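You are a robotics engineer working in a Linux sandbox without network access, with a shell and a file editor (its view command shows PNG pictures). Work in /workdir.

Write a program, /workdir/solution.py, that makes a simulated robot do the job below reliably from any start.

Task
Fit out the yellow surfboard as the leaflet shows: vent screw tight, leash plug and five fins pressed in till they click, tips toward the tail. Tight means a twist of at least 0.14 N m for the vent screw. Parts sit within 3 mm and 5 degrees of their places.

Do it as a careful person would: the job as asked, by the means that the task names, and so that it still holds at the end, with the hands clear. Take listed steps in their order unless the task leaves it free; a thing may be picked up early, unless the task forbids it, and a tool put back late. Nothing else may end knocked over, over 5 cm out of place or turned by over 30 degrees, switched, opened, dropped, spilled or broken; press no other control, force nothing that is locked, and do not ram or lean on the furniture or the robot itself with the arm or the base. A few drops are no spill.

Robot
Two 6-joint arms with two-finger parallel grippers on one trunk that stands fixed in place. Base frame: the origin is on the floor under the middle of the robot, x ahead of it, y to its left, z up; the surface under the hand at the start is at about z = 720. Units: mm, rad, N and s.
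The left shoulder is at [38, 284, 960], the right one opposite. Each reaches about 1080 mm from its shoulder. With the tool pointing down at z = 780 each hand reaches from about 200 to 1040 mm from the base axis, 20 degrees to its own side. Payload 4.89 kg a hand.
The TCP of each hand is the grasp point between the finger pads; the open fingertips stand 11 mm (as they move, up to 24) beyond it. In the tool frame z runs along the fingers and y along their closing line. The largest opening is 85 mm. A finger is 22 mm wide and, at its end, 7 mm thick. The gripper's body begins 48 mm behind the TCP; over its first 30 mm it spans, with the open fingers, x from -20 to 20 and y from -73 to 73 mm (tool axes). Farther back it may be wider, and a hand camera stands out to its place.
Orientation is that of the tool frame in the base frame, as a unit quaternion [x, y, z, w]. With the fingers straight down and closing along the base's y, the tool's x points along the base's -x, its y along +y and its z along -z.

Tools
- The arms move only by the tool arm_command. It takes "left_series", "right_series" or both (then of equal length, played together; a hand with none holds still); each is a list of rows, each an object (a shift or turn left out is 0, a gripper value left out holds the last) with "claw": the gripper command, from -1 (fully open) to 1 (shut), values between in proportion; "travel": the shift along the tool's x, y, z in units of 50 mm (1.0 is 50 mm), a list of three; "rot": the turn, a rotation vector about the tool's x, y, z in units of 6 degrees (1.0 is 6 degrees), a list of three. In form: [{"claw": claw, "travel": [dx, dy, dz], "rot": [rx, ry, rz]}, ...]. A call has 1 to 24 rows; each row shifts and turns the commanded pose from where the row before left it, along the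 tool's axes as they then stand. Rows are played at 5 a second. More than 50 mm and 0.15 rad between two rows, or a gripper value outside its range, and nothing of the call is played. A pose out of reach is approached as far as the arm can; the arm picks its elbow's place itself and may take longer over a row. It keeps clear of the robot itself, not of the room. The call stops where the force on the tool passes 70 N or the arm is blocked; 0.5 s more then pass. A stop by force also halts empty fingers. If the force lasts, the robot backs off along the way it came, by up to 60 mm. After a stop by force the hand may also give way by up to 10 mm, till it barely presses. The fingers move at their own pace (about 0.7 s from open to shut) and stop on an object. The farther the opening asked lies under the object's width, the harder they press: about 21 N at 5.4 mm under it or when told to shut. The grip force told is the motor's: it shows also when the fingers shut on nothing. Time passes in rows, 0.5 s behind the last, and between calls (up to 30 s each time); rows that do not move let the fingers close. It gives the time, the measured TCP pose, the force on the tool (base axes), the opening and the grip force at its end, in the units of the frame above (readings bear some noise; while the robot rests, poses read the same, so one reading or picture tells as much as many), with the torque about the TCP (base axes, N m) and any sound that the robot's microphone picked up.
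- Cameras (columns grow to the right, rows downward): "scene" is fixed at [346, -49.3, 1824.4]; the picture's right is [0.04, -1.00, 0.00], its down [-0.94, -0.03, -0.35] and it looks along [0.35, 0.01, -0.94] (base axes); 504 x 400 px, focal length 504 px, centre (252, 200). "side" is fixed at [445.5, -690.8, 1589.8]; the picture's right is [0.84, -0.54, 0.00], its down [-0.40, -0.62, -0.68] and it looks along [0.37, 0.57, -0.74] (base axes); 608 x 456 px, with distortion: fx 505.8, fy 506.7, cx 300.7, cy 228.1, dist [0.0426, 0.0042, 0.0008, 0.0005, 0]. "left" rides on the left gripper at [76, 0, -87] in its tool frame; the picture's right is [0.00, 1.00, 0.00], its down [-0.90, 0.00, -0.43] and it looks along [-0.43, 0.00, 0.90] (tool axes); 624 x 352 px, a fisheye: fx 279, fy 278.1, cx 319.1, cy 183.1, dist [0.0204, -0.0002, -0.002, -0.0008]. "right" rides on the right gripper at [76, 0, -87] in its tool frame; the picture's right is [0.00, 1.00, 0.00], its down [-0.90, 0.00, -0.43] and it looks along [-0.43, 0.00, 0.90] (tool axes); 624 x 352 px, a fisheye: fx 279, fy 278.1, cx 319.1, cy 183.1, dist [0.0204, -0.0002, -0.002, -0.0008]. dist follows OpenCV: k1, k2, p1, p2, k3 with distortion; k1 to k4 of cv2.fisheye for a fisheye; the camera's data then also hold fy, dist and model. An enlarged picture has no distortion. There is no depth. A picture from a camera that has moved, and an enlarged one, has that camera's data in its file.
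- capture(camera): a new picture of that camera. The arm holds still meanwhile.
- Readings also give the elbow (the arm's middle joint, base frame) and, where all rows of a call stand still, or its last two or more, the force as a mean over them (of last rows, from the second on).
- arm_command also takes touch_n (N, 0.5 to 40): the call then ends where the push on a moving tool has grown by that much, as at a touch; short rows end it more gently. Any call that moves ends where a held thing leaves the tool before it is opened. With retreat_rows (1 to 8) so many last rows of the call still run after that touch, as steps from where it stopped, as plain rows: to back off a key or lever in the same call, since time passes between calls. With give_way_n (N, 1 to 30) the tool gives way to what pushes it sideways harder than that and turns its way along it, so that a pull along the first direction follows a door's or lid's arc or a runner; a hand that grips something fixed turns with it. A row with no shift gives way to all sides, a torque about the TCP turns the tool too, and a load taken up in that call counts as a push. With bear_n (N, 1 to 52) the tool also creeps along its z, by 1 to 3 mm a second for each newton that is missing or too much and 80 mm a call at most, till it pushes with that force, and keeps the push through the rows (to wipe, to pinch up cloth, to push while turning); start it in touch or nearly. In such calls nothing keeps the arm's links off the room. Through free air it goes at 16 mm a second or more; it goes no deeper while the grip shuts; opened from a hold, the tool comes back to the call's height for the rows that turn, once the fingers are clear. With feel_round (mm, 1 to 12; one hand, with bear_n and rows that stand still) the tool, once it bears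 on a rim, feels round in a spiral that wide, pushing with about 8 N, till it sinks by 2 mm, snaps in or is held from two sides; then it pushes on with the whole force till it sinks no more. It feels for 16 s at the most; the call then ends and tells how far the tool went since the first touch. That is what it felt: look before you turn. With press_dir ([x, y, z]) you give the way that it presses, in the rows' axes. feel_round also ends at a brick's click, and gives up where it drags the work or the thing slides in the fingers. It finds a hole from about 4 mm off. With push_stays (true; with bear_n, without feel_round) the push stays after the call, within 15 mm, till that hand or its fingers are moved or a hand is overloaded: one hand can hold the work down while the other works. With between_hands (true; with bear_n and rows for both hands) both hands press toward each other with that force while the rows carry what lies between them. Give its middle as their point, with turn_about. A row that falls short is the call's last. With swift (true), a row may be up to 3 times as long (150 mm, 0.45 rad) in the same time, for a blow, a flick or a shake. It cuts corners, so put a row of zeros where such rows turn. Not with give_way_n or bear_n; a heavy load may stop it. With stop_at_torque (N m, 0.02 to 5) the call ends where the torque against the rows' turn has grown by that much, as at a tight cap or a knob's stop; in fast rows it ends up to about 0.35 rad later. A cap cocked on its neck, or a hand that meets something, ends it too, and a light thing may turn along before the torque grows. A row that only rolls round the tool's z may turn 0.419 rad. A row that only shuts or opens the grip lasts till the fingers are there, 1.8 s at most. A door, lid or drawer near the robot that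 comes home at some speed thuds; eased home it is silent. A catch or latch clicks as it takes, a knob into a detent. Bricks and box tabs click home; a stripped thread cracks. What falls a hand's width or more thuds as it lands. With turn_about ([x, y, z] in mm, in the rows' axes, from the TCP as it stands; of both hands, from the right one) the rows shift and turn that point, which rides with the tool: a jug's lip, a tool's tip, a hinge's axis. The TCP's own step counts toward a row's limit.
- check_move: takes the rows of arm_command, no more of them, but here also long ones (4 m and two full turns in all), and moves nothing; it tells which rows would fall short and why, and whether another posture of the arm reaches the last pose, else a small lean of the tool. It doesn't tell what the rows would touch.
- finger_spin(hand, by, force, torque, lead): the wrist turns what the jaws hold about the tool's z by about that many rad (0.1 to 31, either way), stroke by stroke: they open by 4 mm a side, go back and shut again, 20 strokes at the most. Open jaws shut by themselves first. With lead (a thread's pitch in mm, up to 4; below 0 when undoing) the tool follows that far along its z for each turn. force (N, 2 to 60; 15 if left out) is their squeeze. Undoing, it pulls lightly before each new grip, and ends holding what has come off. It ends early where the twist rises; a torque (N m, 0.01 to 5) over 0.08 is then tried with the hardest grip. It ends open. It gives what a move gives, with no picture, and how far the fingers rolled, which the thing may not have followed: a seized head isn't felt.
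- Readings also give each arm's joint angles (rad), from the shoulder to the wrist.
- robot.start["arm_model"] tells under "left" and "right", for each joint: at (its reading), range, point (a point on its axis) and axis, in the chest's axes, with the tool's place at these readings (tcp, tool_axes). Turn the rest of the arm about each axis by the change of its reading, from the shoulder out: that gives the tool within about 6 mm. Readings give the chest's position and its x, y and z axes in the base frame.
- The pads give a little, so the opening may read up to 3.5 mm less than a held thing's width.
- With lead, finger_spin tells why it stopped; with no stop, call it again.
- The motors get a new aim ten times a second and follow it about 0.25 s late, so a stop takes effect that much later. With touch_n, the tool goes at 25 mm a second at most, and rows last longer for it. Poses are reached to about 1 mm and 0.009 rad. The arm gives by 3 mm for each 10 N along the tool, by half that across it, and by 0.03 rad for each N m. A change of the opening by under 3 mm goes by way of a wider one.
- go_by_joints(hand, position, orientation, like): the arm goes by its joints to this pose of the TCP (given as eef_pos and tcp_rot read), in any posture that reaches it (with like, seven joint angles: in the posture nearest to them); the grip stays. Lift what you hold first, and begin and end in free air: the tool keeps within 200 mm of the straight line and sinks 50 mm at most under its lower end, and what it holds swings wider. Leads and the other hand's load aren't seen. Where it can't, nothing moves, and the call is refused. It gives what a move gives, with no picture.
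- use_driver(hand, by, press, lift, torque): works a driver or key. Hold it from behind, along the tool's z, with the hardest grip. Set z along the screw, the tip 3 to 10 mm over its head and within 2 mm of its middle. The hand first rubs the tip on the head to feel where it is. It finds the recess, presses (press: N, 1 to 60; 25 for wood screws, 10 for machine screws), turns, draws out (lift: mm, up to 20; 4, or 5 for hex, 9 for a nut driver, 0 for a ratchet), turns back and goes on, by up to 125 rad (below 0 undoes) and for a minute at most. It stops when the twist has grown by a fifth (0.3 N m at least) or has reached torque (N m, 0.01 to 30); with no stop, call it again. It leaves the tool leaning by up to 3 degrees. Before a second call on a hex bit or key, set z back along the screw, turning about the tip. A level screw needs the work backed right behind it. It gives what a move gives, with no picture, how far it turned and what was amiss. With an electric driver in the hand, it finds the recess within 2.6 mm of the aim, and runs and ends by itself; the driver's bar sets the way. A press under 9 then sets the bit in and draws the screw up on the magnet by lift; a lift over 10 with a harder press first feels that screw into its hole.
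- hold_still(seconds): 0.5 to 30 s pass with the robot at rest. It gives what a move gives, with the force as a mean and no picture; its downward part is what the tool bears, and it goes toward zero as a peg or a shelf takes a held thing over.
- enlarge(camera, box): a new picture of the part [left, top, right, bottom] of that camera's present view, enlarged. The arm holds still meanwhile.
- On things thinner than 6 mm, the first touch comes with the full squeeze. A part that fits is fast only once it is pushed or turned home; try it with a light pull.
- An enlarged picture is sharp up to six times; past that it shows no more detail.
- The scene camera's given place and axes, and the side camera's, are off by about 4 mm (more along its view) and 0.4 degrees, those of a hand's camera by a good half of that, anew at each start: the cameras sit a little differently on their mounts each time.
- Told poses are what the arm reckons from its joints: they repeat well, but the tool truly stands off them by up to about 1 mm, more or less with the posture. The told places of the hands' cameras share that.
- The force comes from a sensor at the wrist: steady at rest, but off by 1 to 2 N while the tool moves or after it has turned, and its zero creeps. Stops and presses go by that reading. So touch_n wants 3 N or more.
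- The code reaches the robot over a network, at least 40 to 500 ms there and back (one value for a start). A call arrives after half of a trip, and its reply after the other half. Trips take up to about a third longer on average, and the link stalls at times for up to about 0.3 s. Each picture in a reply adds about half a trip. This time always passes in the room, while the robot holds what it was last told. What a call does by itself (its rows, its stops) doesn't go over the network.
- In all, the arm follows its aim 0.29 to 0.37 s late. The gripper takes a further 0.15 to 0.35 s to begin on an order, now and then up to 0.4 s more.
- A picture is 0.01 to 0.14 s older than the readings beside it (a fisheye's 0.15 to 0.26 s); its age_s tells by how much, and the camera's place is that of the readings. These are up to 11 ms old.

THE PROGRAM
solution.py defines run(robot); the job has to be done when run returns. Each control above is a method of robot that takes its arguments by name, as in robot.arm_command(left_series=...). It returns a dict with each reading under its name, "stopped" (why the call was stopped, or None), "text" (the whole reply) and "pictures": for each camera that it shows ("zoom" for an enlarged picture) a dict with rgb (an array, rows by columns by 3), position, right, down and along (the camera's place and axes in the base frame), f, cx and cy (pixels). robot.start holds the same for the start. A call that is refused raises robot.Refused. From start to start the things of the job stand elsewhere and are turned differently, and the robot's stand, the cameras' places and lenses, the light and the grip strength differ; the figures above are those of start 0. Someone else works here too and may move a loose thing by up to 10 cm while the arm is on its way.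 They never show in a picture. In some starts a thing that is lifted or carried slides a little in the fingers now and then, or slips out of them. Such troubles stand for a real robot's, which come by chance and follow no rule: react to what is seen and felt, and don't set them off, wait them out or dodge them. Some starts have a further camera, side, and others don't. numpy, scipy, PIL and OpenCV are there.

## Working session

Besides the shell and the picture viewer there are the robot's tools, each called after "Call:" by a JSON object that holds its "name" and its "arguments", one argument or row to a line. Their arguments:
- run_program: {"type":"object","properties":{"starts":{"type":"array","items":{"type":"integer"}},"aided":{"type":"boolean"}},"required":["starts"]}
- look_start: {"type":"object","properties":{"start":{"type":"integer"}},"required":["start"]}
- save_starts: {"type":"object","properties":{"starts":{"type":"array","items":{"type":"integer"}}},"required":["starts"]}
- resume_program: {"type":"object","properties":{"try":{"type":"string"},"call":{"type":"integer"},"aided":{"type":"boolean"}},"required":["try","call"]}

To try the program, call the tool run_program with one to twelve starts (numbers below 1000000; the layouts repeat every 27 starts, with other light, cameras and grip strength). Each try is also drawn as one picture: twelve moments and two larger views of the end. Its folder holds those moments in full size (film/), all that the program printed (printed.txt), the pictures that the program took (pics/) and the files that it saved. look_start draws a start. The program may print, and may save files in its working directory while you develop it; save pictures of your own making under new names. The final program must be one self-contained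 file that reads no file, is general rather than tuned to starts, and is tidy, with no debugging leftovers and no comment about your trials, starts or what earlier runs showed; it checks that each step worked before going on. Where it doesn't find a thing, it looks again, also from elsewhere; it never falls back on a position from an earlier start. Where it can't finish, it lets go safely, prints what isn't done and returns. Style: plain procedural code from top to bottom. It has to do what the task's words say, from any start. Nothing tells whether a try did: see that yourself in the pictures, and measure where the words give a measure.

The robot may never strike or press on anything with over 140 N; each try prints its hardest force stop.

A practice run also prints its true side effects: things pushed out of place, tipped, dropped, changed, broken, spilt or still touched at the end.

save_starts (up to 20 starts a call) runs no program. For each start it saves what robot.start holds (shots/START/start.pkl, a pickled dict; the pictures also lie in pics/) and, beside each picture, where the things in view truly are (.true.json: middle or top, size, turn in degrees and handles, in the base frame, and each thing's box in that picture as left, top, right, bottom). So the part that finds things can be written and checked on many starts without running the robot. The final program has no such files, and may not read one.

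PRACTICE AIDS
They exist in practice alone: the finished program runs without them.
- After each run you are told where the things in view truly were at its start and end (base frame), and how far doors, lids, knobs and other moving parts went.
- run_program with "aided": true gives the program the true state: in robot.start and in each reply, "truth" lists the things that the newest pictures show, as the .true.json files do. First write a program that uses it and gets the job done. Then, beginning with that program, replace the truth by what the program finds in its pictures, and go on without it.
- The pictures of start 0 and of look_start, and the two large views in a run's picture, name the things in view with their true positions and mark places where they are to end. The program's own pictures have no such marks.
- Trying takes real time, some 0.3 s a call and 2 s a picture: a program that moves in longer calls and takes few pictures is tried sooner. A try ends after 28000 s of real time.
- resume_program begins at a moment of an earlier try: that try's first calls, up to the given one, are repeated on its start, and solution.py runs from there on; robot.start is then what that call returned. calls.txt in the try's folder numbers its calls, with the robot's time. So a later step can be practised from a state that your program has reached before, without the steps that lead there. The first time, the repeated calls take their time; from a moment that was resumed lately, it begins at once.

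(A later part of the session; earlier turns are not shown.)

```bash
cd /workdir/dev; cat p4_*.py p5_*.py
```

```text
# ---------------------------------------------------------------- keeping clear of things

SPOKES = unit([spoke for spoke in product((-1, 0, 1), repeat=3) if any(spoke)])


def solid(*corner_sets):
    """A convex body, as planes that touch it from all sides and a ball round it."""
    corners = np.vstack(corner_sets)
    normals = np.vstack([np.unique(ConvexHull(corners).equations[:, :3].round(2), axis=0), SPOKES])
    normals, centre = unit(normals), (corners.min(0) + corners.max(0)) / 2
    return normals, (corners @ normals.T).max(0), centre, np.linalg.norm(corners - centre, axis=1).max()


def make_solids(kind):
    if kind in ROUNDS:
        return [solid(piece) for piece in SHAPES[kind]]
    return [solid(*SHAPES[kind][first:last]) for first, last in ((0, 1), (1, 4), (4, 8), (8, 12))]


def make_filling(kind):
    """Balls that stand in for a part while it is carried."""
    if kind in ROUNDS:
        radius, height, shank, length = ROUNDS[kind]
        rims = [ring(radius - 4, 4, 10), ring(radius - 4, height - 4, 10), ring(shank - 4, 4 - length, 6)]
        return np.column_stack([np.vstack(rims), np.full(26, 4.0)])
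    tab, height = FINS[kind]
    bars = [bar([4 - tab / 2, 0, 4 - TAB_DEPTH], [tab / 2 - 4, 0, 4 - TAB_DEPTH], 4, 2.5)]
    for z in np.linspace(4, height - 2, 8):
        front, rear = blade_edges(kind, z)
        bars.append(bar([min(front + 4, rear - 4), 0, z], [rear - 4, 0, z], 4, 3))
    return np.vstack(bars)


SOLIDS = {kind: make_solids(kind) for kind in SHAPES}
SOLIDS["board"] = [solid(BOARD_OUTLINE, BOARD_OUTLINE + (TABLE_Z - DECK_Z) * Z),
                   solid(plate(50, 420, 0) - 379 * X, plate(50, 420, 12) - 379 * X)]
SOLIDS["holder"] = [solid(plate(*HOLDER_SIZE, 0), plate(*HOLDER_SIZE, TABLE_Z - HOLDER_TOP))]
SOLIDS["leaflet"] = [solid(sheet([-8, 305], [-220, 220]) - 8 * X, [[200, -220, 0], [200, 220, 0]])]
FILLINGS = {kind: make_filling(kind) for kind in SHAPES}


def things(but=None):
    """Name and pose of all that stands on the table, as far as it is known."""
    fixed = [(name, world[name]) for name in ("board", "holder", "leaflet") if world.get(name) is not None]
    return fixed + [(part["kind"], part["pose"]) for part in world["parts"] if part["pose"] is not None and part is not but]


def clearance(balls, among, least=60.0):
    """The smallest distance of the balls from the table and from these things, up to a limit."""
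    least = min(least, (balls[:, 2] - balls[:, 3]).min() - TABLE_Z)
    for name, pose in among:
        local = (balls[:, :3] - pose[:3, 3]) @ pose[:3, :3]
        for normals, offsets, centre, radius in SOLIDS[name]:
            near = ((local - centre) ** 2).sum(1) < (balls[:, 3] + radius + max(least, 0)) ** 2
            if near.any():
                least = min(least, ((local[near] @ normals.T - offsets).max(1) - balls[near, 3]).min())
    return least


def between(balls, others):
    return (cdist(balls[:, :3], others[:, :3]) - balls[:, 3:] - others[:, 3]).min()


def body(hand, pose, width, load=None):
    """Balls of the arm, the hand and its load (kind, pose in the hand); None where the arm cannot take the pose."""
    joints = joints_for(hand, pose)
    if joints is None:
        return None
    balls, corners = placed(pose, hand_balls(round(width))), arm_frames(hand, joints)[1]
    if between(balls, bar(corners[2], corners[3], 50)) < 30:
        return None
    return np.vstack([balls, arm_balls(corners)] + ([placed(pose @ load[1], FILLINGS[load[0]])] if load else []))


def load_of(hand):
    part = world["holds"][hand]
    return (part["kind"], inverse(part["grip"]["pose"])) if part else None


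def held_pose(hand):
    return tool_pose(hand) @ load_of(hand)[1]


def body_now(hand, with_load=True):
    balls = [hand_now(hand), arm_balls(arm_frames(hand, arm_joints(hand))[1])]
    if with_load and load_of(hand):
        balls.append(placed(held_pose(hand), FILLINGS[load_of(hand)[0]]))
    return np.vstack(balls)


def room(hand, pose, width, among, load=None, other=None):
    """How much room the arm has in this pose among these things and the other arm's balls."""
    balls = body(hand, pose, width, load)
    if balls is None:
        return -np.inf
    return clearance(balls, among, 60.0 if other is None else min(60.0, between(balls, other)))


# ---------------------------------------------------------------- moving

def pointing_down(position, camera_azimuth):
    return frame(position, -Z, np.cross(-Z, heading(camera_azimuth)))


LEVERS = np.array([800, 700, 550, 300, 250, 90])  # about how far the hand moves for one rad of each joint
PARKED = {hand: pointing_down([480, 560 * SIDE[hand], 1050], 180) for hand in HANDS}


def exits(hand, pose):
    """The pose itself, and places to which the hand may draw back from it before it swings away."""
    inward = unit((arm_base(hand) - pose[:3, 3]) * [1, 1, 0])
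    ways = (0 * Z, 35 * Z, 70 * Z, -70 * pose[:3, 2], 120 * Z, 100 * Z + 70 * inward, 200 * Z + 50 * inward,
            240 * Z + 180 * inward)
    return [shifted(pose, way) for way in ways]


def detours(hand, start, goal):
    """Endless postures round about the straight swing between two postures, with the tool in front of the robot."""
    draw = np.random.default_rng(0)
    while True:
        joints = start + draw.uniform() * (goal - start) + draw.normal(size=6) * [0.35, 0.3, 0.4, 0.6, 0.5, 0.8]
        pose = arm_frames(hand, joints)[0]
        x, y, z = pose[:3, 3]
        if np.all((joints > JOINT_LOW) & (joints < JOINT_HIGH)) and 330 < x < 1100 and abs(y) < 750 and z < 1350:
            yield pose


def shortest_way(lengths, first, last, passable, patience):
    """The stops on the shortest way whose legs are passable, or None. first and last: the cost to begin or end at each stop."""
    to_go = last
    for _ in range(3):
        to_go = np.minimum(last, (lengths + to_go).min(1))
    queue, reached = sorted((first[k] + to_go[k], first[k], [k]) for k in np.flatnonzero(first + to_go < np.inf)), set()
    while queue and patience:
        _, cost, way = heappop(queue)
        if way[-1] in reached:
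            continue
        patience -= 1
        if len(way) == 1 or passable(*way[-2:]):
            if last[way[-1]] < np.inf:
                return way
            reached.add(way[-1])
            for k in np.flatnonzero(lengths[way[-1]] + to_go < np.inf):
                heappush(queue, (cost + lengths[way[-1], k] + to_go[k], cost + lengths[way[-1], k], way + [k]))
    return None


def route(hand, goal, width):
    """A clear path for the hand from where it is to the goal, or None."""
    among, load, other = things(), load_of(hand), body_now(OTHER[hand])
    start, step = commanded[hand], 32 if load else 44

    def free(poses, needed):
        return all(room(hand, pose, width, among, load, other) >= needed for pose in poses)

    def ways_out(end):
        here = room(hand, end, width, among, load, other)
        return [out for out in exits(hand, end) if free([out], margin) and free(line(end, out, 15), min(margin, here) - 2)]

    def passable(one, another):
        swing = postures[another] - postures[one]
        count = int(np.abs(swing) @ LEVERS / min(step, 2 * margin)) + 2
        shares = sorted(np.arange(1, count) / count, key=lambda share: (round(share * count) % 4, abs(share - 0.5)))
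        return free((arm_frames(hand, postures[one] + share * swing)[0] for share in shares), margin)

    def leg(one, another):
        return line(one, another, step) + [another] if apart(one, another)[0] > 1 else []

    for margin, extra in product((18, 9) if load else (30, 15, 6), (0, 60)):
        outs, intos = ways_out(start), ways_out(goal)
        if not outs or not intos:
            continue
        spare = islice(detours(hand, joints_for(hand, outs[0]), joints_for(hand, intos[0])), 12 * extra)
        poses = outs + intos + list(islice((pose for pose in spare if free([pose], margin + 10)), extra))
        postures = np.array([joints_for(hand, pose) for pose in poses])
        first, last = np.full((2, len(poses)), np.inf)
        first[:len(outs)] = [apart(start, out)[0] for out in outs]
        last[len(outs):len(outs + intos)] = [apart(goal, into)[0] for into in intos]
        way = shortest_way(300 * cdist(postures, postures, "chebyshev") + 30, first, last, passable, 1000)
        if way:
            swings = [joint_line(hand, postures[one], postures[another], step) + [poses[another]] for one, another in zip(way, way[1:])]
            return leg(start, poses[way[0]]) + sum(swings, []) + leg(poses[way[-1]], goal)
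    return None


def check_hold(hand):
    """Raises Trouble if the part that the hand held has left it."""
    part = world["holds"][hand]
    if part and gap(hand) < 1.5:
        world["holds"][hand] = None
        part.update(pose=None, sure=False, near=tool_pose(hand)[:3, 3])
        raise Trouble(f"the {part['kind']} left the fingers")


def move(robot, hand, path, width=None, **options):
    """Moves one hand. Gives True if a touch that was asked for ended the move; other stops are Trouble."""
    stopped = follow(robot, {hand: path}, None if width is None else {hand: width}, **options)
    for each in HANDS:
        check_hold(each)
    if stopped and not options:
        raise Trouble(f"the {hand} hand was stopped: {stopped}")
    return bool(stopped)


def glide(robot, hand, goal, step=20.0, width=None):
    """Moves straight through free air, and brings the commanded pose in line with the measured one."""
    move(robot, hand, line(commanded[hand], goal, step) + [goal], width)
    arrive(hand)


def arrive(hand):
    shift, twist = difference(commanded[hand], tool_pose(hand))
    far = np.linalg.norm(shift) > 8
    share = 1.0 if far else 0.6
    commanded[hand] = make_pose(commanded[hand][:3, 3] + share * shift,
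                                Rotation.from_rotvec(share * twist).as_matrix() @ commanded[hand][:3, :3])
    if far:
        raise Trouble(f"the {hand} hand fell short")


def travel(robot, hand, goal, width=None):
    """Takes the hand to a pose along a clear path; the other arm makes way if it has to."""
    widest, other = max(gap(hand), width or 0), OTHER[hand]
    there = body(hand, goal, widest, load_of(hand))
    if there is None:
        raise Trouble(f"the {hand} hand cannot get there")
    yields = not world["holds"][other] and not parked(other) and goal is not PARKED[hand]
    path = None if between(there, body_now(other)) < (25 if yields else 3) else route(hand, goal, widest)
    if path is None and yields:
        park(robot, other)
        path = route(hand, goal, widest)
    if path is None:
        raise Trouble(f"no clear way for the {hand} hand")
    move(robot, hand, path, width)
    arrive(hand)


def parked(hand):
    return apart(tool_pose(hand), PARKED[hand])[0] < 10


def park(robot, hand):
    if not parked(hand):
        travel(robot, hand, PARKED[hand])


# ---------------------------------------------------------------- finding the board, the holder and the leaflet

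GRAIN = 5.0
PLAN = np.stack(np.meshgrid(np.arange(420, 1220, GRAIN), np.arange(-560, 640, GRAIN), [0.0]), -1)[:, :, 0]
LOOKOUTS = [("right", 640, -220), ("left", 640, 180), ("right", 800, -200), ("left", 800, 120), ("right", 700, 0)]


def overviews(robot):
    """Pictures of the whole table, from one place after another."""
    for hand in HANDS:
        park(robot, hand)
    for camera in world["lens"]:
        if camera not in HANDS:
            yield capture(robot, camera)
    for hand, x, y in LOOKOUTS:
        park(robot, OTHER[hand])
        travel(robot, hand, pointing_down([x, y, 1060], 180) @ turn(Y, -20), 85)
        yield capture(robot, hand)


def from_above(view, kind, z):
    """A plan of where this colour shows, if all of it lay at height z."""
    pixels = project(view, PLAN + z * Z)
    return sample(evidence(view, kind), pixels) * in_picture(view, pixels)


def stencil(outlines, degrees, rim):
    """A filter that gives 1 where the turned outlines are filled and a rim round them is empty."""
    half = int((max(np.linalg.norm(corners, axis=1).max() for corners in outlines) + 1.5 * rim) / GRAIN)
    inside = np.zeros((2 * half + 1, 2 * half + 1), np.uint8)
    for corners in outlines:
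        cv2.fillConvexPoly(inside, np.int32((apply(turn(Z, degrees), corners)[:, :2] / GRAIN + half) * 8), 1, shift=3)
    around = cv2.dilate(inside, np.ones((3, 3), np.uint8), iterations=int(rim / GRAIN)) - inside
    return np.float32(inside / inside.sum() - around / around.sum())


def best_match(layers, z, needed):
    """The pose at which the layers (plan, outlines, rim, weight) match best, if they match well enough."""
    def score_at(degrees):
        scores = sum(weight * cv2.filter2D(plan, -1, stencil(outlines, degrees, rim), borderType=cv2.BORDER_CONSTANT)
                     for plan, outlines, rim, weight in layers) / sum(layer[3] for layer in layers)
        return scores.max(), degrees, np.unravel_index(scores.argmax(), scores.shape)

    rough = max(score_at(degrees) for degrees in range(-180, 180, 6))[1]
    score, degrees, cell = max(score_at(degrees) for degrees in range(rough - 4, rough + 5))
    return shifted(turn(Z, degrees), PLAN[cell] + z * Z) if score > needed else None


def find_board(view):
    """The board, by the pattern of its dark sockets."""
    return best_match([(-from_above(view, "board", DECK_Z), FLANGES, 10, 1)], DECK_Z, 0.35)


def slot_in_holder(index):
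    return make_pose([HOLDER_SLOT_X, HOLDER_SLOTS[index][1], 0])


def find_holder(view):
    """The holder, by its wood and the row of coloured fins that are still in it."""
    wood, layers = from_above(view, "holder", HOLDER_TOP), []
    for kind, (tab, height) in FINS.items():
        outlines = [apply(slot_in_holder(part["slot"]), plate(0.8 * tab, 16, 0))
                    for part in world["parts"] if part["kind"] == kind and part["slot"] is not None]
        if outlines:
            layers.append((from_above(view, kind, HOLDER_TOP + 0.3 * height), outlines, 60, 1))
            wood = np.maximum(wood, from_above(view, kind, HOLDER_TOP))
    return best_match(layers + [(wood, [plate(*HOLDER_SIZE, 0)], 15, 3)], HOLDER_TOP, 0.45)


def find_leaflet(view):
    """The leaflet, by the pale rim of its sheet."""
    def rim(out):
        ups, acrosses = np.linspace(20, 277, 7), np.linspace(-190, 190, 11)
        return np.vstack([sheet([-out], acrosses), sheet(ups, [-210 - out, 210 + out]), sheet([297 + out], acrosses[::2])])

    places = PLAN[::2, 80::2].reshape(-1, 1, 3) + TABLE_Z * Z
    pale, best = cv2.GaussianBlur(evidence(view, "pale"), (0, 0), 1.5), (0.3, None)
    for degrees in range(-39, 40, 3):
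        inner, outer = (project(view, places + apply(turn(Z, degrees), rim(out))) for out in (-9, 10))
        steps = np.clip(sample(pale, inner) - sample(pale, outer), -1, 1) * in_picture(view, inner) * in_picture(view, outer)
        scores = steps.mean(1)
        if scores.max() > best[0]:
            best = scores.max(), shifted(turn(Z, degrees), places[scores.argmax(), 0])
    return best[1]


def set_holder(pose):
    world["holder"] = pose
    for part in world["parts"]:
        if part["slot"] is not None:
            part.update(pose=pose @ slot_in_holder(part["slot"]), sure=False)


def survey(robot):
    """Finds the large things, looking from more places until all are found."""
    for view in overviews(robot):
        for name, find in (("board", find_board), ("holder", find_holder), ("leaflet", find_leaflet)):
            if world[name] is None:
                world[name] = find(view)
        if all(world[name] is not None for name in ("board", "holder", "leaflet")):
            break
    if world["board"] is None or world["holder"] is None:
        raise Trouble("the board or the fin holder is nowhere to be seen")
    set_holder(world["holder"])


# ---------------------------------------------------------------- calibrating the cameras on the board

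def fit_board(views, board, mount, mount_freedom, board_freedom, reach):
    """Fits the board's pose and the offset of the camera that took the views to the rims of the sockets."""
    def state(step):
        offset = mount + (step * scale)[:6]
        return [dict(view, pose=nudged(view["told"], offset)) for view in views], nudged(board, (step * scale)[6:]), offset

    def errors(step):
        moved, pose, _ = state(step)
        return np.concatenate([misfit(view, pose, match) for view, match in zip(moved, matches)])

    scale = np.concatenate([mount_freedom, board_freedom]) * np.tile(np.repeat([1, np.pi / 180], 3), 2)
    step = np.zeros(12)
    for reach_now in np.geomspace(reach, 1.0, 5):
        moved, pose, _ = state(step)
        matches = [match_edges(view, pose, reach_now) for view in moved]
        step = robust_steps(errors, step, max(0.3, reach_now / 3))
    moved, pose, offset = state(step)
    return pose, offset, support(moved, pose)


def calibrate(robot, hand):
    """Looks at the sockets from four sides, to learn how the hand's camera sits and where this arm finds the board."""
    target = apply(world["board"], [-130 if hand == "left" else -80, 0, 0])
    inward = unit((arm_base(hand) - target) * [1, 1, 0])
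    home = np.degrees(np.arctan2(inward[1], inward[0]))
    views = []
    for azimuth, elevation in ((-70, 65), (0, 88), (0, 45), (70, 65)):
        toward = bearing(home + azimuth, elevation)
        poses = [looking(target + 240 * toward + nearer * inward, target, heading(home + azimuth)) for nearer in range(0, 250, 30)]
        poses = [pose for pose in poses if room(hand, pose, 85, things()) > 35]
        if poses:
            travel(robot, hand, poses[0], 85)
            views.append(aimed(capture(robot, hand), "socket", FLANGES))
    for reach in (14, 25):
        board, mount, share = fit_board(views, world["board"], np.zeros(6), [3, 3, 3, 0.4, 0.4, 0.4], [10, 10, 1, 0.02, 0.02, 2], reach)
        if len(views) >= 3 and share > 0.6:
            world["board"], world["board_by"][hand], world["mount"][hand] = board, board, mount
            return
    raise Trouble(f"the {hand} camera cannot make out the sockets")
```

```bash
cd /workdir/dev; cat p6_*.py p7_*.py
```

```text
# ---------------------------------------------------------------- finding and measuring the parts

LEANING = {"vent screw": 48, "leash plug": 60}  # tilt at which a round part rests on its head's rim and its shank


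def middle(kind):
    return np.array([0, 0, 0.3 * FINS[kind][1] if kind in FINS else 3])


def extent(kind):
    return 0.62 * FINS[kind][1] + 17 if kind in FINS else 21


def surface_under(point):
    probe = np.array([[point[0], point[1], TABLE_Z + 15, 0]])
    for name, height in (("board", DECK_Z), ("holder", HOLDER_TOP)):
        if clearance(probe, [(name, world[name])]) < 0:
            return height
    return TABLE_Z


def resting(kind, attitude, place):
    """The part in this attitude, with its middle over the place and its lowest corner on it."""
    shift = place - apply(attitude, middle(kind))
    shift[2] = place[2] - apply(attitude, np.vstack(SHAPES[kind]))[:, 2].min()
    return shifted(attitude, shift)


def in_sight(eye, point, among, robot_balls):
    along = np.arange(6, np.linalg.norm(eye - point) - 30, 4)[:, None]
    ray = np.hstack([point + along * unit(eye - point), 0 * along])
    return clearance(ray, among, 1.0) > 0 and between(ray, robot_balls) > 0


def covered(view, part, centre):
    """A mask of what the hands and the other parts hide of this part, or of what could be taken for it."""
    mask, eye = blank(view), view["pose"][:3, 3]
    for hand in HANDS:
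        draw_balls(view, hand_now(hand), mask)
    for other in world["parts"]:
        if other is not part and other["pose"] is not None:
            toward = apply(other["pose"], middle(other["kind"])) - eye
            nearer = np.linalg.norm(toward) < np.linalg.norm(centre - eye)
            if unit(toward) @ view["pose"][:3, 2] > 0.7 and (nearer or other["kind"] == part["kind"]):
                mask |= cv2.dilate(draw_pieces(view, SHAPES[other["kind"]], other["pose"], blank(view)), np.ones((7, 7)))
    return mask


def look_at(robot, camera, part, centre, radius):
    view = close_up(robot, camera, centre, radius)
    return aimed(view, part["kind"], None, covered(view, part, centre), tops())


def viewpoint(hand, points, part, distances, elevations, dislike):
    """The handiest pose from which the hand's camera has a free view of the points, or None."""
    target, now, options = points.mean(0), arm_joints(hand), []
    for distance, elevation, azimuth, side in product(distances, elevations, range(0, 360, 20), (0, 60, -60, 180)):
        toward = bearing(azimuth, elevation)
        pose = looking(target + distance * toward, target, apply(turn(toward, side), heading(azimuth)))
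        joints = joints_for(hand, pose)
        if joints is not None and dislike(toward) < np.inf:
            cost = 0.5 * np.abs(joints - now).max() + dislike(toward) + distance / 400 + 0.2 * part["tried"][azimuth]
            options.append((cost, len(options), azimuth, pose))
    other, bare, among = body_now(OTHER[hand]), body_now(OTHER[hand], False), things(but=part)
    for _, _, azimuth, pose in sorted(options):
        eye = apply(pose, CAMERA_IN_TOOL[:3, 3])
        if all(in_sight(eye, point, among, bare) for point in points) and room(hand, pose, 85, things(), None, other) > 40:
            part["tried"][azimuth] += 1
            return pose
    return None


def two_views(robot, part, centre, radius):
    """Close pictures of a place from two directions, by whichever hand gets there."""
    def dislike(toward):
        angles = [angle_between(toward, view["pose"][:3, 3] - centre) for view in views]
        hidden = under(tops(), centre + 250 * toward, centre + 16 * SPOKES[SPOKES[:, 2] > -0.6]).mean()
        return np.inf if angles and min(angles) < 35 else 4 * hidden + sum(abs(angle - 60) / 100 for angle in angles)

    views = []
    for hand in sorted(HANDS, key=lambda hand: np.linalg.norm(centre - arm_base(hand)) - 100 * (hand == "left")):
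        if np.linalg.norm(tool_pose(OTHER[hand])[:3, 3] - centre) < 350:
            park(robot, OTHER[hand])
        while len(views) < 2:
            pose = viewpoint(hand, centre[None], part, (170 + radius, 250 + radius), (45, 60, 75), dislike)
            if pose is None:
                break
            travel(robot, hand, pose, 85)
            views.append(look_at(robot, hand, part, centre, radius))
        if len(views) == 2:
            return views
    raise Trouble(f"no clear view of the {part['kind']}")


def candidates(view, part):
    """Places on the table, the holder or the deck where a view shows something like this part, the likeliest first."""
    kind, found = part["kind"], []
    eye, among, near = view["pose"][:3, 3], things(but=part), part.get("near", world["holder"][:3, 3])
    robot_balls = np.vstack([body_now(hand) for hand in HANDS])
    image = evidence(view, kind) * (1 - covered(view, part, eye) if kind in FINS else 1)
    image = cv2.GaussianBlur(image, (0, 0), 2.5 / pixel_size(view, near))
    for surface in (TABLE_Z, HOLDER_TOP, DECK_Z):
        places = PLAN + (surface + (18 if kind in FINS else 12)) * Z
        pixels = project(view, places)
        plan = cv2.GaussianBlur(sample(image, pixels), (0, 0), 0.25 * extent(kind) / GRAIN)
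        around = np.sort([ndimage.shift(plan, way[:2] / GRAIN, order=0, mode="nearest") for way in ring(1.4 * extent(kind), 0, 12)], axis=0)
        blobs = (plan - around[-4 if kind in FINS else -2]) * in_picture(view, pixels, 8)
        for cell in np.argwhere((blobs == ndimage.maximum_filter(blobs, 7)) & (blobs > 0.1)):
            place = places[tuple(cell)]
            if surface_under(place) == surface and (kind in FINS or clearance(np.append(place, 0)[None], among) > 2
                                                    and in_sight(eye, place, among, robot_balls)):
                found.append((blobs[tuple(cell)] / (1 + np.sum((place - near) ** 2) / 400 ** 2), place))
    return [place for _, place in sorted(found, key=lambda candidate: -candidate[0])]


def round_guesses(views, kind, place):
    """Likely poses of a round part near a place: upright, upside down, leaning or lying."""
    ground = np.append(place[:2], surface_under(place))
    attitudes = [turn(Y, 0), turn(Y, 180)] + [turn(Z, azimuth) @ turn(Y, tilt)
                                              for tilt in (LEANING[kind], 90) for azimuth in range(0, 360, 15)]
    shifts = np.stack(np.meshgrid(np.arange(-21, 22, 1.5), np.arange(-21, 22, 1.5), [0]), -1).reshape(-1, 3)
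    return scan(views, [resting(kind, attitude, ground) for attitude in attitudes], shifts, 1.0)[:6]


def colour_patch(view, kind, place):
    """The patch of the fin's colour that is large and near the place: its mask, its centre and its area in pixels."""
    coloured = np.uint8(evidence(view, kind) > 0.4) & 1 - view["hidden"]
    joined = cv2.dilate(coloured, np.ones((3, 3), np.uint8), iterations=int(4 / pixel_size(view, place)))
    count, labels, stats, centres = cv2.connectedComponentsWithStats(joined)
    off = np.linalg.norm(centres - project(view, place), axis=1) * pixel_size(view, place)
    best = np.argmax(stats[:, 4] * (np.arange(count) > 0) / (40 + off) ** 2)
    return np.float32(coloured * (labels == best)), centres[best], np.sum(coloured[labels == best])


def fin_guesses(views, kind, place):
    """Likely poses of a fin in any attitude near a place: random ones, bred to cover its patches of colour."""
    def overlap(turns, centres):
        total = 0
        for view, (patch, _, pixels) in zip(views, patches):
            spots = project(view, centres[:, None] + (points - points.mean(0)) @ turns.transpose(0, 2, 1))
            filled, unknown = sample(patch, spots).mean(1), (sample(view["hidden"], spots) | ~in_picture(view, spots)).mean(1)
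            shown = area * (np.abs(turns[:, :, 1] @ unit(centre - view["pose"][:3, 3])) + 0.08) / pixel_size(view, centre) ** 2
            total = total + np.minimum(filled * shown, pixels) / (np.maximum(1 - filled - 0.8 * unknown, 0) * shown + pixels)
        return total

    patches = [colour_patch(view, kind, place) for view in views]
    views, patches = [view for view, patch in zip(views, patches) if patch[2]], [patch for patch in patches if patch[2]]
    if not views:
        return []
    places = place + np.stack(np.meshgrid(*[np.arange(-90, 91, 4.0)] * 3), -1).reshape(-1, 3)
    misses = sum(((project(view, places) - patch[1]) ** 2).sum(1) * pixel_size(view, place) ** 2 for view, patch in zip(views, patches))
    centre = places[np.argmin(misses + 0.02 * ((places - place) ** 2).sum(1))]
    points, area = fin_area(kind, 0.09 * FINS[kind][1])
    draw = np.random.default_rng(0)
    turns, centres = Rotation.random(8000, random_state=0).as_matrix(), centre + 8 * draw.normal(size=(8000, 3))
    best = np.argsort(-overlap(turns, centres))[:100]
    for spread in np.geomspace(16, 2, 14):
        steps = spread * draw.normal(size=(100, 25, 6)) * (np.arange(25) > 0)[:, None]
        turns = (Rotation.from_rotvec(steps[..., :3].reshape(-1, 3), degrees=True).as_matrix() @ turns[best].repeat(25, 0))
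        centres = centres[best].repeat(25, 0) + 0.5 * steps[..., 3:].reshape(-1, 3)
        scores = overlap(turns, centres)
        best = scores.reshape(100, 25).argmax(1) + 25 * np.arange(100)
    guesses = []
    for index in best[np.argsort(-scores[best])]:
        pose = make_pose(centres[index], turns[index]) @ make_pose(-points.mean(0))
        if all(apart(pose, guess)[1] > 12 for guess in guesses):
            guesses.append(pose)
    return guesses[:8]


def measure(views, part, place):
    """The pose of a part near a place that fits the views best, and the share of its outline that they bear out."""
    kind, before = part["kind"], [] if part["pose"] is None else [part["pose"]]
    if kind in FINS:
        return best_fit(views, before + fin_guesses(views, kind, place), [15] * 6, 8, enough=0.8)
    guesses = round_guesses(views, kind, place)
    settled = best_fit(views, guesses, [4, 4, 2, 0.3, 0.3, 12], 3, make_pose(place))
    propped = best_fit(views, before + guesses, [4, 4, 4, 20, 20, 0], 4)
    return propped if propped[0] > settled[0] + 0.15 else settled


def examine(robot, part, place, doubt):
    """Looks closely at a place, and once more if a fin shows there but poorly. If the part is there, notes its pose and gives True."""
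    kind = part["kind"]
    views = two_views(robot, part, place, extent(kind) + doubt)
    share, pose = measure(views, part, place)
    if kind in FINS and 0.25 < share < 0.8:
        place = apply(pose, middle(kind))
        more = two_views(robot, part, place, extent(kind) + 30)
        share, pose = max((share, pose), measure(more, part, place), measure(views + more, part, place), key=lambda fit: fit[0])
    if share > 0.6:
        part.update(pose=pose if kind in FINS else levelled(pose), sure=True)
    return share > 0.6


def levelled(pose):
    """A round part's pose, turned about its axis so that its y axis lies level."""
    return frame(pose[:3, 3], pose[:3, 2], np.cross(Z, pose[:3, 2]) + 1e-3 * Y)


def examine_holder(robot):
    """Measures the holder by the fins that stand in it. Gives whether they are there."""
    fins = [part for part in world["parts"] if part["slot"] is not None]
    centre = np.mean([apply(part["pose"], middle(part["kind"])) for part in fins], axis=0)
    views = []
    for view in two_views(robot, fins[len(fins) // 2], centre + 25 * Z, 70 + 15 * len(fins)):
        for kind in {part["kind"] for part in fins}:
            blades = [apply(slot_in_holder(part["slot"]), piece) for part in fins if part["kind"] == kind
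                      for piece in SHAPES[kind][1:]]
            views.append(aimed(view, kind, blades))
    guesses = [shifted(world["holder"], way) for way in (0 * X, 14 * X, -14 * X, 14 * Y, -14 * Y)]
    share, pose = best_fit(views, guesses, [15, 15, 1, 0.05, 0.05, 4], 14, enough=0.6)
    if share > 0.4:
        set_holder(pose)
        for part in fins:
            part["sure"] = True
    return share > 0.4


def locate_in_holder(robot, part):
    """Makes sure of a fin's place in the holder, which may have been moved."""
    if part["sure"] or examine_holder(robot):
        return
    for view in overviews(robot):
        holder = find_holder(view)
        if holder is not None:
            set_holder(holder)
            if examine_holder(robot):
                return
    part.update(slot=None, pose=None)
    raise Trouble(f"the {part['kind']} is not in the holder")


def locate(robot, part):
    """Finds a loose part: where it was last, or else on pictures from more and more places."""
    tried = []
    if part["pose"] is not None:
        if part["sure"] or examine(robot, part, apply(part["pose"], middle(part["kind"])), 25):
            return
        part["pose"] = None
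    for view in overviews(robot):
        for place in candidates(view, part)[:2]:
            if all(np.linalg.norm(place - old) > 20 for old in tried):
                tried.append(place)
                if examine(robot, part, place, 60 if part["kind"] in FINS else 25):
                    return
    raise Trouble(f"the {part['kind']} is nowhere to be seen")


# ---------------------------------------------------------------- choosing grips
# A grip is the tool's pose in the part's frame, with the part's width there and the opening to come in with.

MID_AIR = make_pose([0, 0, 2000])
HOVER = 20.0
FIRM = ("faces", "axial")  # the grips with which a part can be fitted
STAGING = [(-45, -55), (-165, -40), (-45, 55)]


def make_grip(style, point, approach, closing, depth, width, spare, cost):
    """The fingertips go by depth beyond the point."""
    pose = frame(point, approach, closing) @ make_pose([0, 0, depth - fingertip(width)])
    return {"style": style, "pose": pose, "width": width, "open": min(width + 2 * spare, 85), "cost": cost}


def round_grips(kind):
    radius, height, _, length = ROUNDS[kind]
    for spin in range(0, 360, 15):
        across = heading(spin + 90)
        for spare in (8, 4):
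            yield make_grip("axial", Z * height / 2, -Z, across, height / 2 - 3.2, 2 * radius, spare, 0.6 - spare / 15)
        for lean, side, depth in product((15, 30, 45, 60, 75, 90, 105, 120, 135, 150, 180), (1, -1), (7, 4)):
            for along in (0, -7, 7) if 60 <= lean <= 120 and depth == 4 else (0,):
                cost = 1.5 - depth / 14 + abs(np.sin(np.radians(lean))) / 2 + abs(along) / 14
                yield make_grip(f"lean {lean} {side} {depth} {along}", Z * (height / 2 + along), -bearing(spin, 90 - lean),
                                side * across, depth, 2 * radius, 6, cost)
        for side in (1, -1):
            yield make_grip(f"ends {side}", Z * (height - length) / 2, heading(spin), side * Z, 7, height + length, 6, 3)


def fin_grips(kind):
    tab, height = FINS[kind]
    cells, area = fin_area(kind, 2.5)
    thickest = np.abs(cells[:, 0] - np.dot([0.65, 0.35], blade_edges(kind, cells[:, 2]))) < 2
    for point, lean, side in product(fin_area(kind, 0.13 * height)[0], range(-180, 180, 15), (1, -1)):
        grip = make_grip("faces", point, -bearing(0, 90 + lean), side * Y, 12, 6, 7, 0)
        x, _, z = apply(inverse(grip["pose"]), cells).T
        pad = (np.abs(x) < 11) & (z < 24) & (z > -12)
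        if pad.mean() * area > 380:
            centre = cells[pad].mean(0)
            grip["cost"] = (0.05 * abs(centre[0]) + centre[2] / height + 0.01 * abs(lean) + 1.2 - pad.mean() * area / 700
                            + 0.4 * (not thickest[pad].any()))
            yield grip
    front, rear = np.array([blade_edges(kind, 0.45 * height)[0], 0, 0.45 * height]), np.array([0.345 * (tab + 11), 0, 0.33 * height])
    spans = [(-X * tab / 2 - 13 * Z, X * tab / 2 - 13 * Z, 2)] * (tab < 75) + [(front, rear, 3)]
    for (start, end, cost), face, side, lean in product(spans, (1, -1), (1, -1), (0, 20, -20)):
        closing = unit(end - start)
        yield make_grip("edges", (start + end) / 2, apply(turn(closing, lean), face * Y), side * closing,
                        2 - abs(lean) / 6, np.linalg.norm(end - start), 9, cost + abs(lean) / 20)


@lru_cache(maxsize=None)
def grips(kind):
    """All grips that leave the part itself room between the open fingers, the best first."""
    made = round_grips(kind) if kind in ROUNDS else fin_grips(kind)
    fitting = [grip for grip in made if grip["style"] == "edges"
               or clearance(placed(MID_AIR @ grip["pose"], hand_balls(round(grip["open"]))), [(kind, MID_AIR)]) > 3]
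    return sorted(fitting, key=lambda grip: grip["cost"])


def backed(pose, by):
    return shifted(pose, -by * pose[:3, 2])


def strain(hand, checks, other=None):
    """What speaks against these (pose, opening, things): little room, or joints near their ends. Infinite if ruled out."""
    cost = 0.0
    for pose, width, among in checks:
        space = room(hand, pose, width, among, None, other)
        if space < 1:
            return np.inf
        joints = joints_for(hand, pose)
        slack = np.minimum(joints - JOINT_LOW, JOINT_HIGH - joints).min()
        cost = max(cost, 0.2 * max(0, 6 - space) + 3 * max(0, 0.3 - slack))
    return cost


def picking_cost(hand, part, grip):
    """What speaks against taking the part where it rests with this grip; grips that were tried before count as worse."""
    tool, others = part["pose"] @ grip["pose"], things(but=part)
    if tool[2, 2] > -0.3:
        return np.inf
    among = others if grip["style"] == "edges" else things()
    checks = ([(tool, grip["width"], others)] + [(backed(tool, by), grip["open"], among) for by in (0, 50, 17, 34)]
              + [(shifted(tool, by * Z), grip["width"], others) for by in (25, 60)])
    return grip["cost"] + 0.3 * part["tried"][hand, grip["style"]] + strain(hand, checks)


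def place_strain(hand, part, grip, pose, lift):
    """The strain of setting the part down in this pose, coming from so far above, and of letting go."""
    tool, others = pose @ grip["pose"], things(but=part)
    if tool[2, 2] > -0.3:
        return np.inf
    return strain(hand, [(backed(tool, by), grip["open"], others) for by in (0, 20)]
                  + [(shifted(tool, by * Z), grip["width"], others) for by in (0, lift)])


def socket_for(hand, part, grip, step, spins=None):
    """The strain of fitting the part with this grip, and the seat as it suits the hand best."""
    kind = part["kind"]
    crooked = np.linalg.norm(inverse(grip["pose"])[:2, 3]) > 2.5 or angle_between(grip["pose"][:3, 2], -Z) > 5
    if grip["style"] not in FIRM or (kind == "vent screw" and crooked):
        return np.inf, None
    options = []
    for spin in spins or ((0,) if kind in FINS else range(0, 360, 30)):
        pose = seat(step, hand) @ turn(Z, spin)
        joints = joints_for(hand, pose @ grip["pose"])
        if joints is not None:
            cost = place_strain(hand, part, grip, shifted(pose, 3 * Z * (kind in ROUNDS)), depth_of(kind) + HOVER)
            options.append((cost + 0.1 * abs(joints[5]) * (kind in ROUNDS), pose))
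    return min(options, key=lambda option: option[0], default=(np.inf, None))


def stage_for(hand, part, grip):
    """The strain and the pose for standing a round part upright on the deck."""
    options = []
    for azimuth, (x, y) in product(range(0, 360, 20), STAGING if part["kind"] in ROUNDS else []):
        pose = resting(part["kind"], turn(Z, azimuth), apply(world["board_by"].get(hand, world["board"]), [x, y, 0]))
        cost, tool = place_strain(hand, part, grip, pose, HOVER), pose @ grip["pose"]
        if cost < np.inf:
            options.append((cost + 1 + tool[2, 2] + 0.1 * abs(joints_for(hand, tool)[5]), pose))
    return min(options, key=lambda option: option[0], default=(np.inf, None))


def fingers_clear(grip, taken, margin):
    """Whether two hands can come and go with these grips on one part."""
    giving = np.vstack([placed(backed(grip["pose"], by), hand_balls(round(width)))
                        for by, width in ((0, grip["width"]), (0, grip["open"]), (25, grip["open"]))])
    return all(between(giving, placed(backed(taken["pose"], by), hand_balls(round(taken["open"])))) > margin for by in (0, 25))


def meeting(giver, part, grip, taken):
    """The part's pose in the air at which one hand can pass it to the other with these grips, or None."""
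    taker, kind = OTHER[giver], part["kind"]
    approaches = grip["pose"][:3, 2], taken["pose"][:3, 2]
    pair = frame(np.zeros(3), approaches[0] - approaches[1], approaches[0] + approaches[1] + 0.01 * grip["pose"][:3, 1])
    others = things(but=part)
    ways = sorted(product((0, 25, -25, 50, -50), (0, 30, -30, 60, -60, 120, -120, 180), (0, 25, -25), (0, 90), (0, -120, 100), (900, 970)),
                  key=lambda way: sum(map(abs, way[:5])) + way[5])
    for azimuth, roll, pitch, nearer, aside, height in ways:
        place = world["board"][:3, 3] * [1, 1, 0] + [-30 - nearer, 50 + aside, height]
        pose = frame(place, bearing(azimuth - 90 * SIDE[giver], pitch), -Z) @ turn(Z, roll) @ inverse(pair) @ make_pose(-middle(kind))
        tools = [(giver, pose @ grip["pose"]), (taker, pose @ taken["pose"])]
        if all(joints_for(hand, backed(tool, by)) is not None for hand, tool in tools for by in (0, 60)):
            bodies = [body(hand, tool, 30) for hand, tool in tools]
            if (all(balls is not None for balls in bodies) and clearance(np.vstack(bodies + [placed(pose, FILLINGS[kind])]), others) > 22
                    and between(*(balls[balls[:, 3] > 30] for balls in bodies)) > 40
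                    and all(strain(hand, [(backed(tool, by), 30, others) for by in (0, 60)]) < 0.4 for hand, tool in tools)):
                return pose
    return None


def relay(part, step, starts, margin):
    """The cheapest series of hands and grips that begins with one of the starts (hand, grip, cost) and passes the part on
    until it can be fitted, or stood on the deck. None if there is none."""
    def ending(hand, grip):
        key = hand, id(grip) if part["kind"] in FINS else grip["style"]
        if key not in known:
            known[key] = socket_for(hand, part, grip, step)[0]
            known[key] = known[key] if known[key] < np.inf else 2 + stage_for(hand, part, grip)[0]
        return known[key]

    def passable(one, another):
        (giver, grip, _), (_, taken, _) = stops[one], stops[another]
        return fingers_clear(grip, taken, margin) and meeting(giver, part, grip, taken) is not None

    known = {}
    stops = starts + [(hand, grip, grip["cost"]) for hand in HANDS for grip in grips(part["kind"]) if grip["style"] in FIRM]
    sides, costs = np.array([(SIDE[hand], cost) for hand, _, cost in stops]).T
    wrists = np.array([apply(grip["pose"], -100 * Z) for _, grip, _ in stops])
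    pads = np.array([apply(grip["pose"], 12 * Z) for _, grip, _ in stops])
    begins = np.arange(len(stops)) < len(starts)
    likely = (sides[:, None] != sides) & ~begins & (cdist(wrists, wrists) > 85) & (cdist(pads, pads) > 22 * (part["kind"] in FINS))
    last = np.array([np.inf if begin_here else ending(*stop[:2]) for begin_here, stop in zip(begins, stops)])
    way = shortest_way(np.where(likely, 4 + costs, np.inf), np.where(begins, costs, np.inf), last, passable, 60000)
    return way and [stops[k][:2] for k in way]


def cheapest(part, outlook):
    """The hand and grip for which the grip, the picking and what has to follow cost least, or None."""
    best, known = (np.inf, None), {}
    for grip in grips(part["kind"]):
        for hand in HANDS:
            key = hand, id(grip) if part["kind"] in FINS else grip["style"]
            if grip["cost"] + known.get(key, 0) < best[0]:
                cost = picking_cost(hand, part, grip)
                if cost < best[0]:
                    known[key] = known[key] if key in known else outlook(hand, grip)
                    best = min(best, (cost + known[key], (hand, grip)), key=lambda option: option[0])
    return best[1]


def choose_grip(part, step):
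    """A hand and grip that can fit the part directly, or else by way of the deck or of the other hand."""
    choice = (cheapest(part, lambda hand, grip: socket_for(hand, part, grip, step)[0])
              or cheapest(part, lambda hand, grip: stage_for(hand, part, grip)[0]))
    if choice:
        return choice
    starts = [(hand, grip, picking_cost(hand, part, grip)) for hand in HANDS for grip in grips(part["kind"])]
    series = relay(part, step, [start for start in starts if start[2] < np.inf], 8)
    if series:
        return series[0]
    part["sure"] = False
    raise Trouble(f"no hand can get at the {part['kind']}")
```

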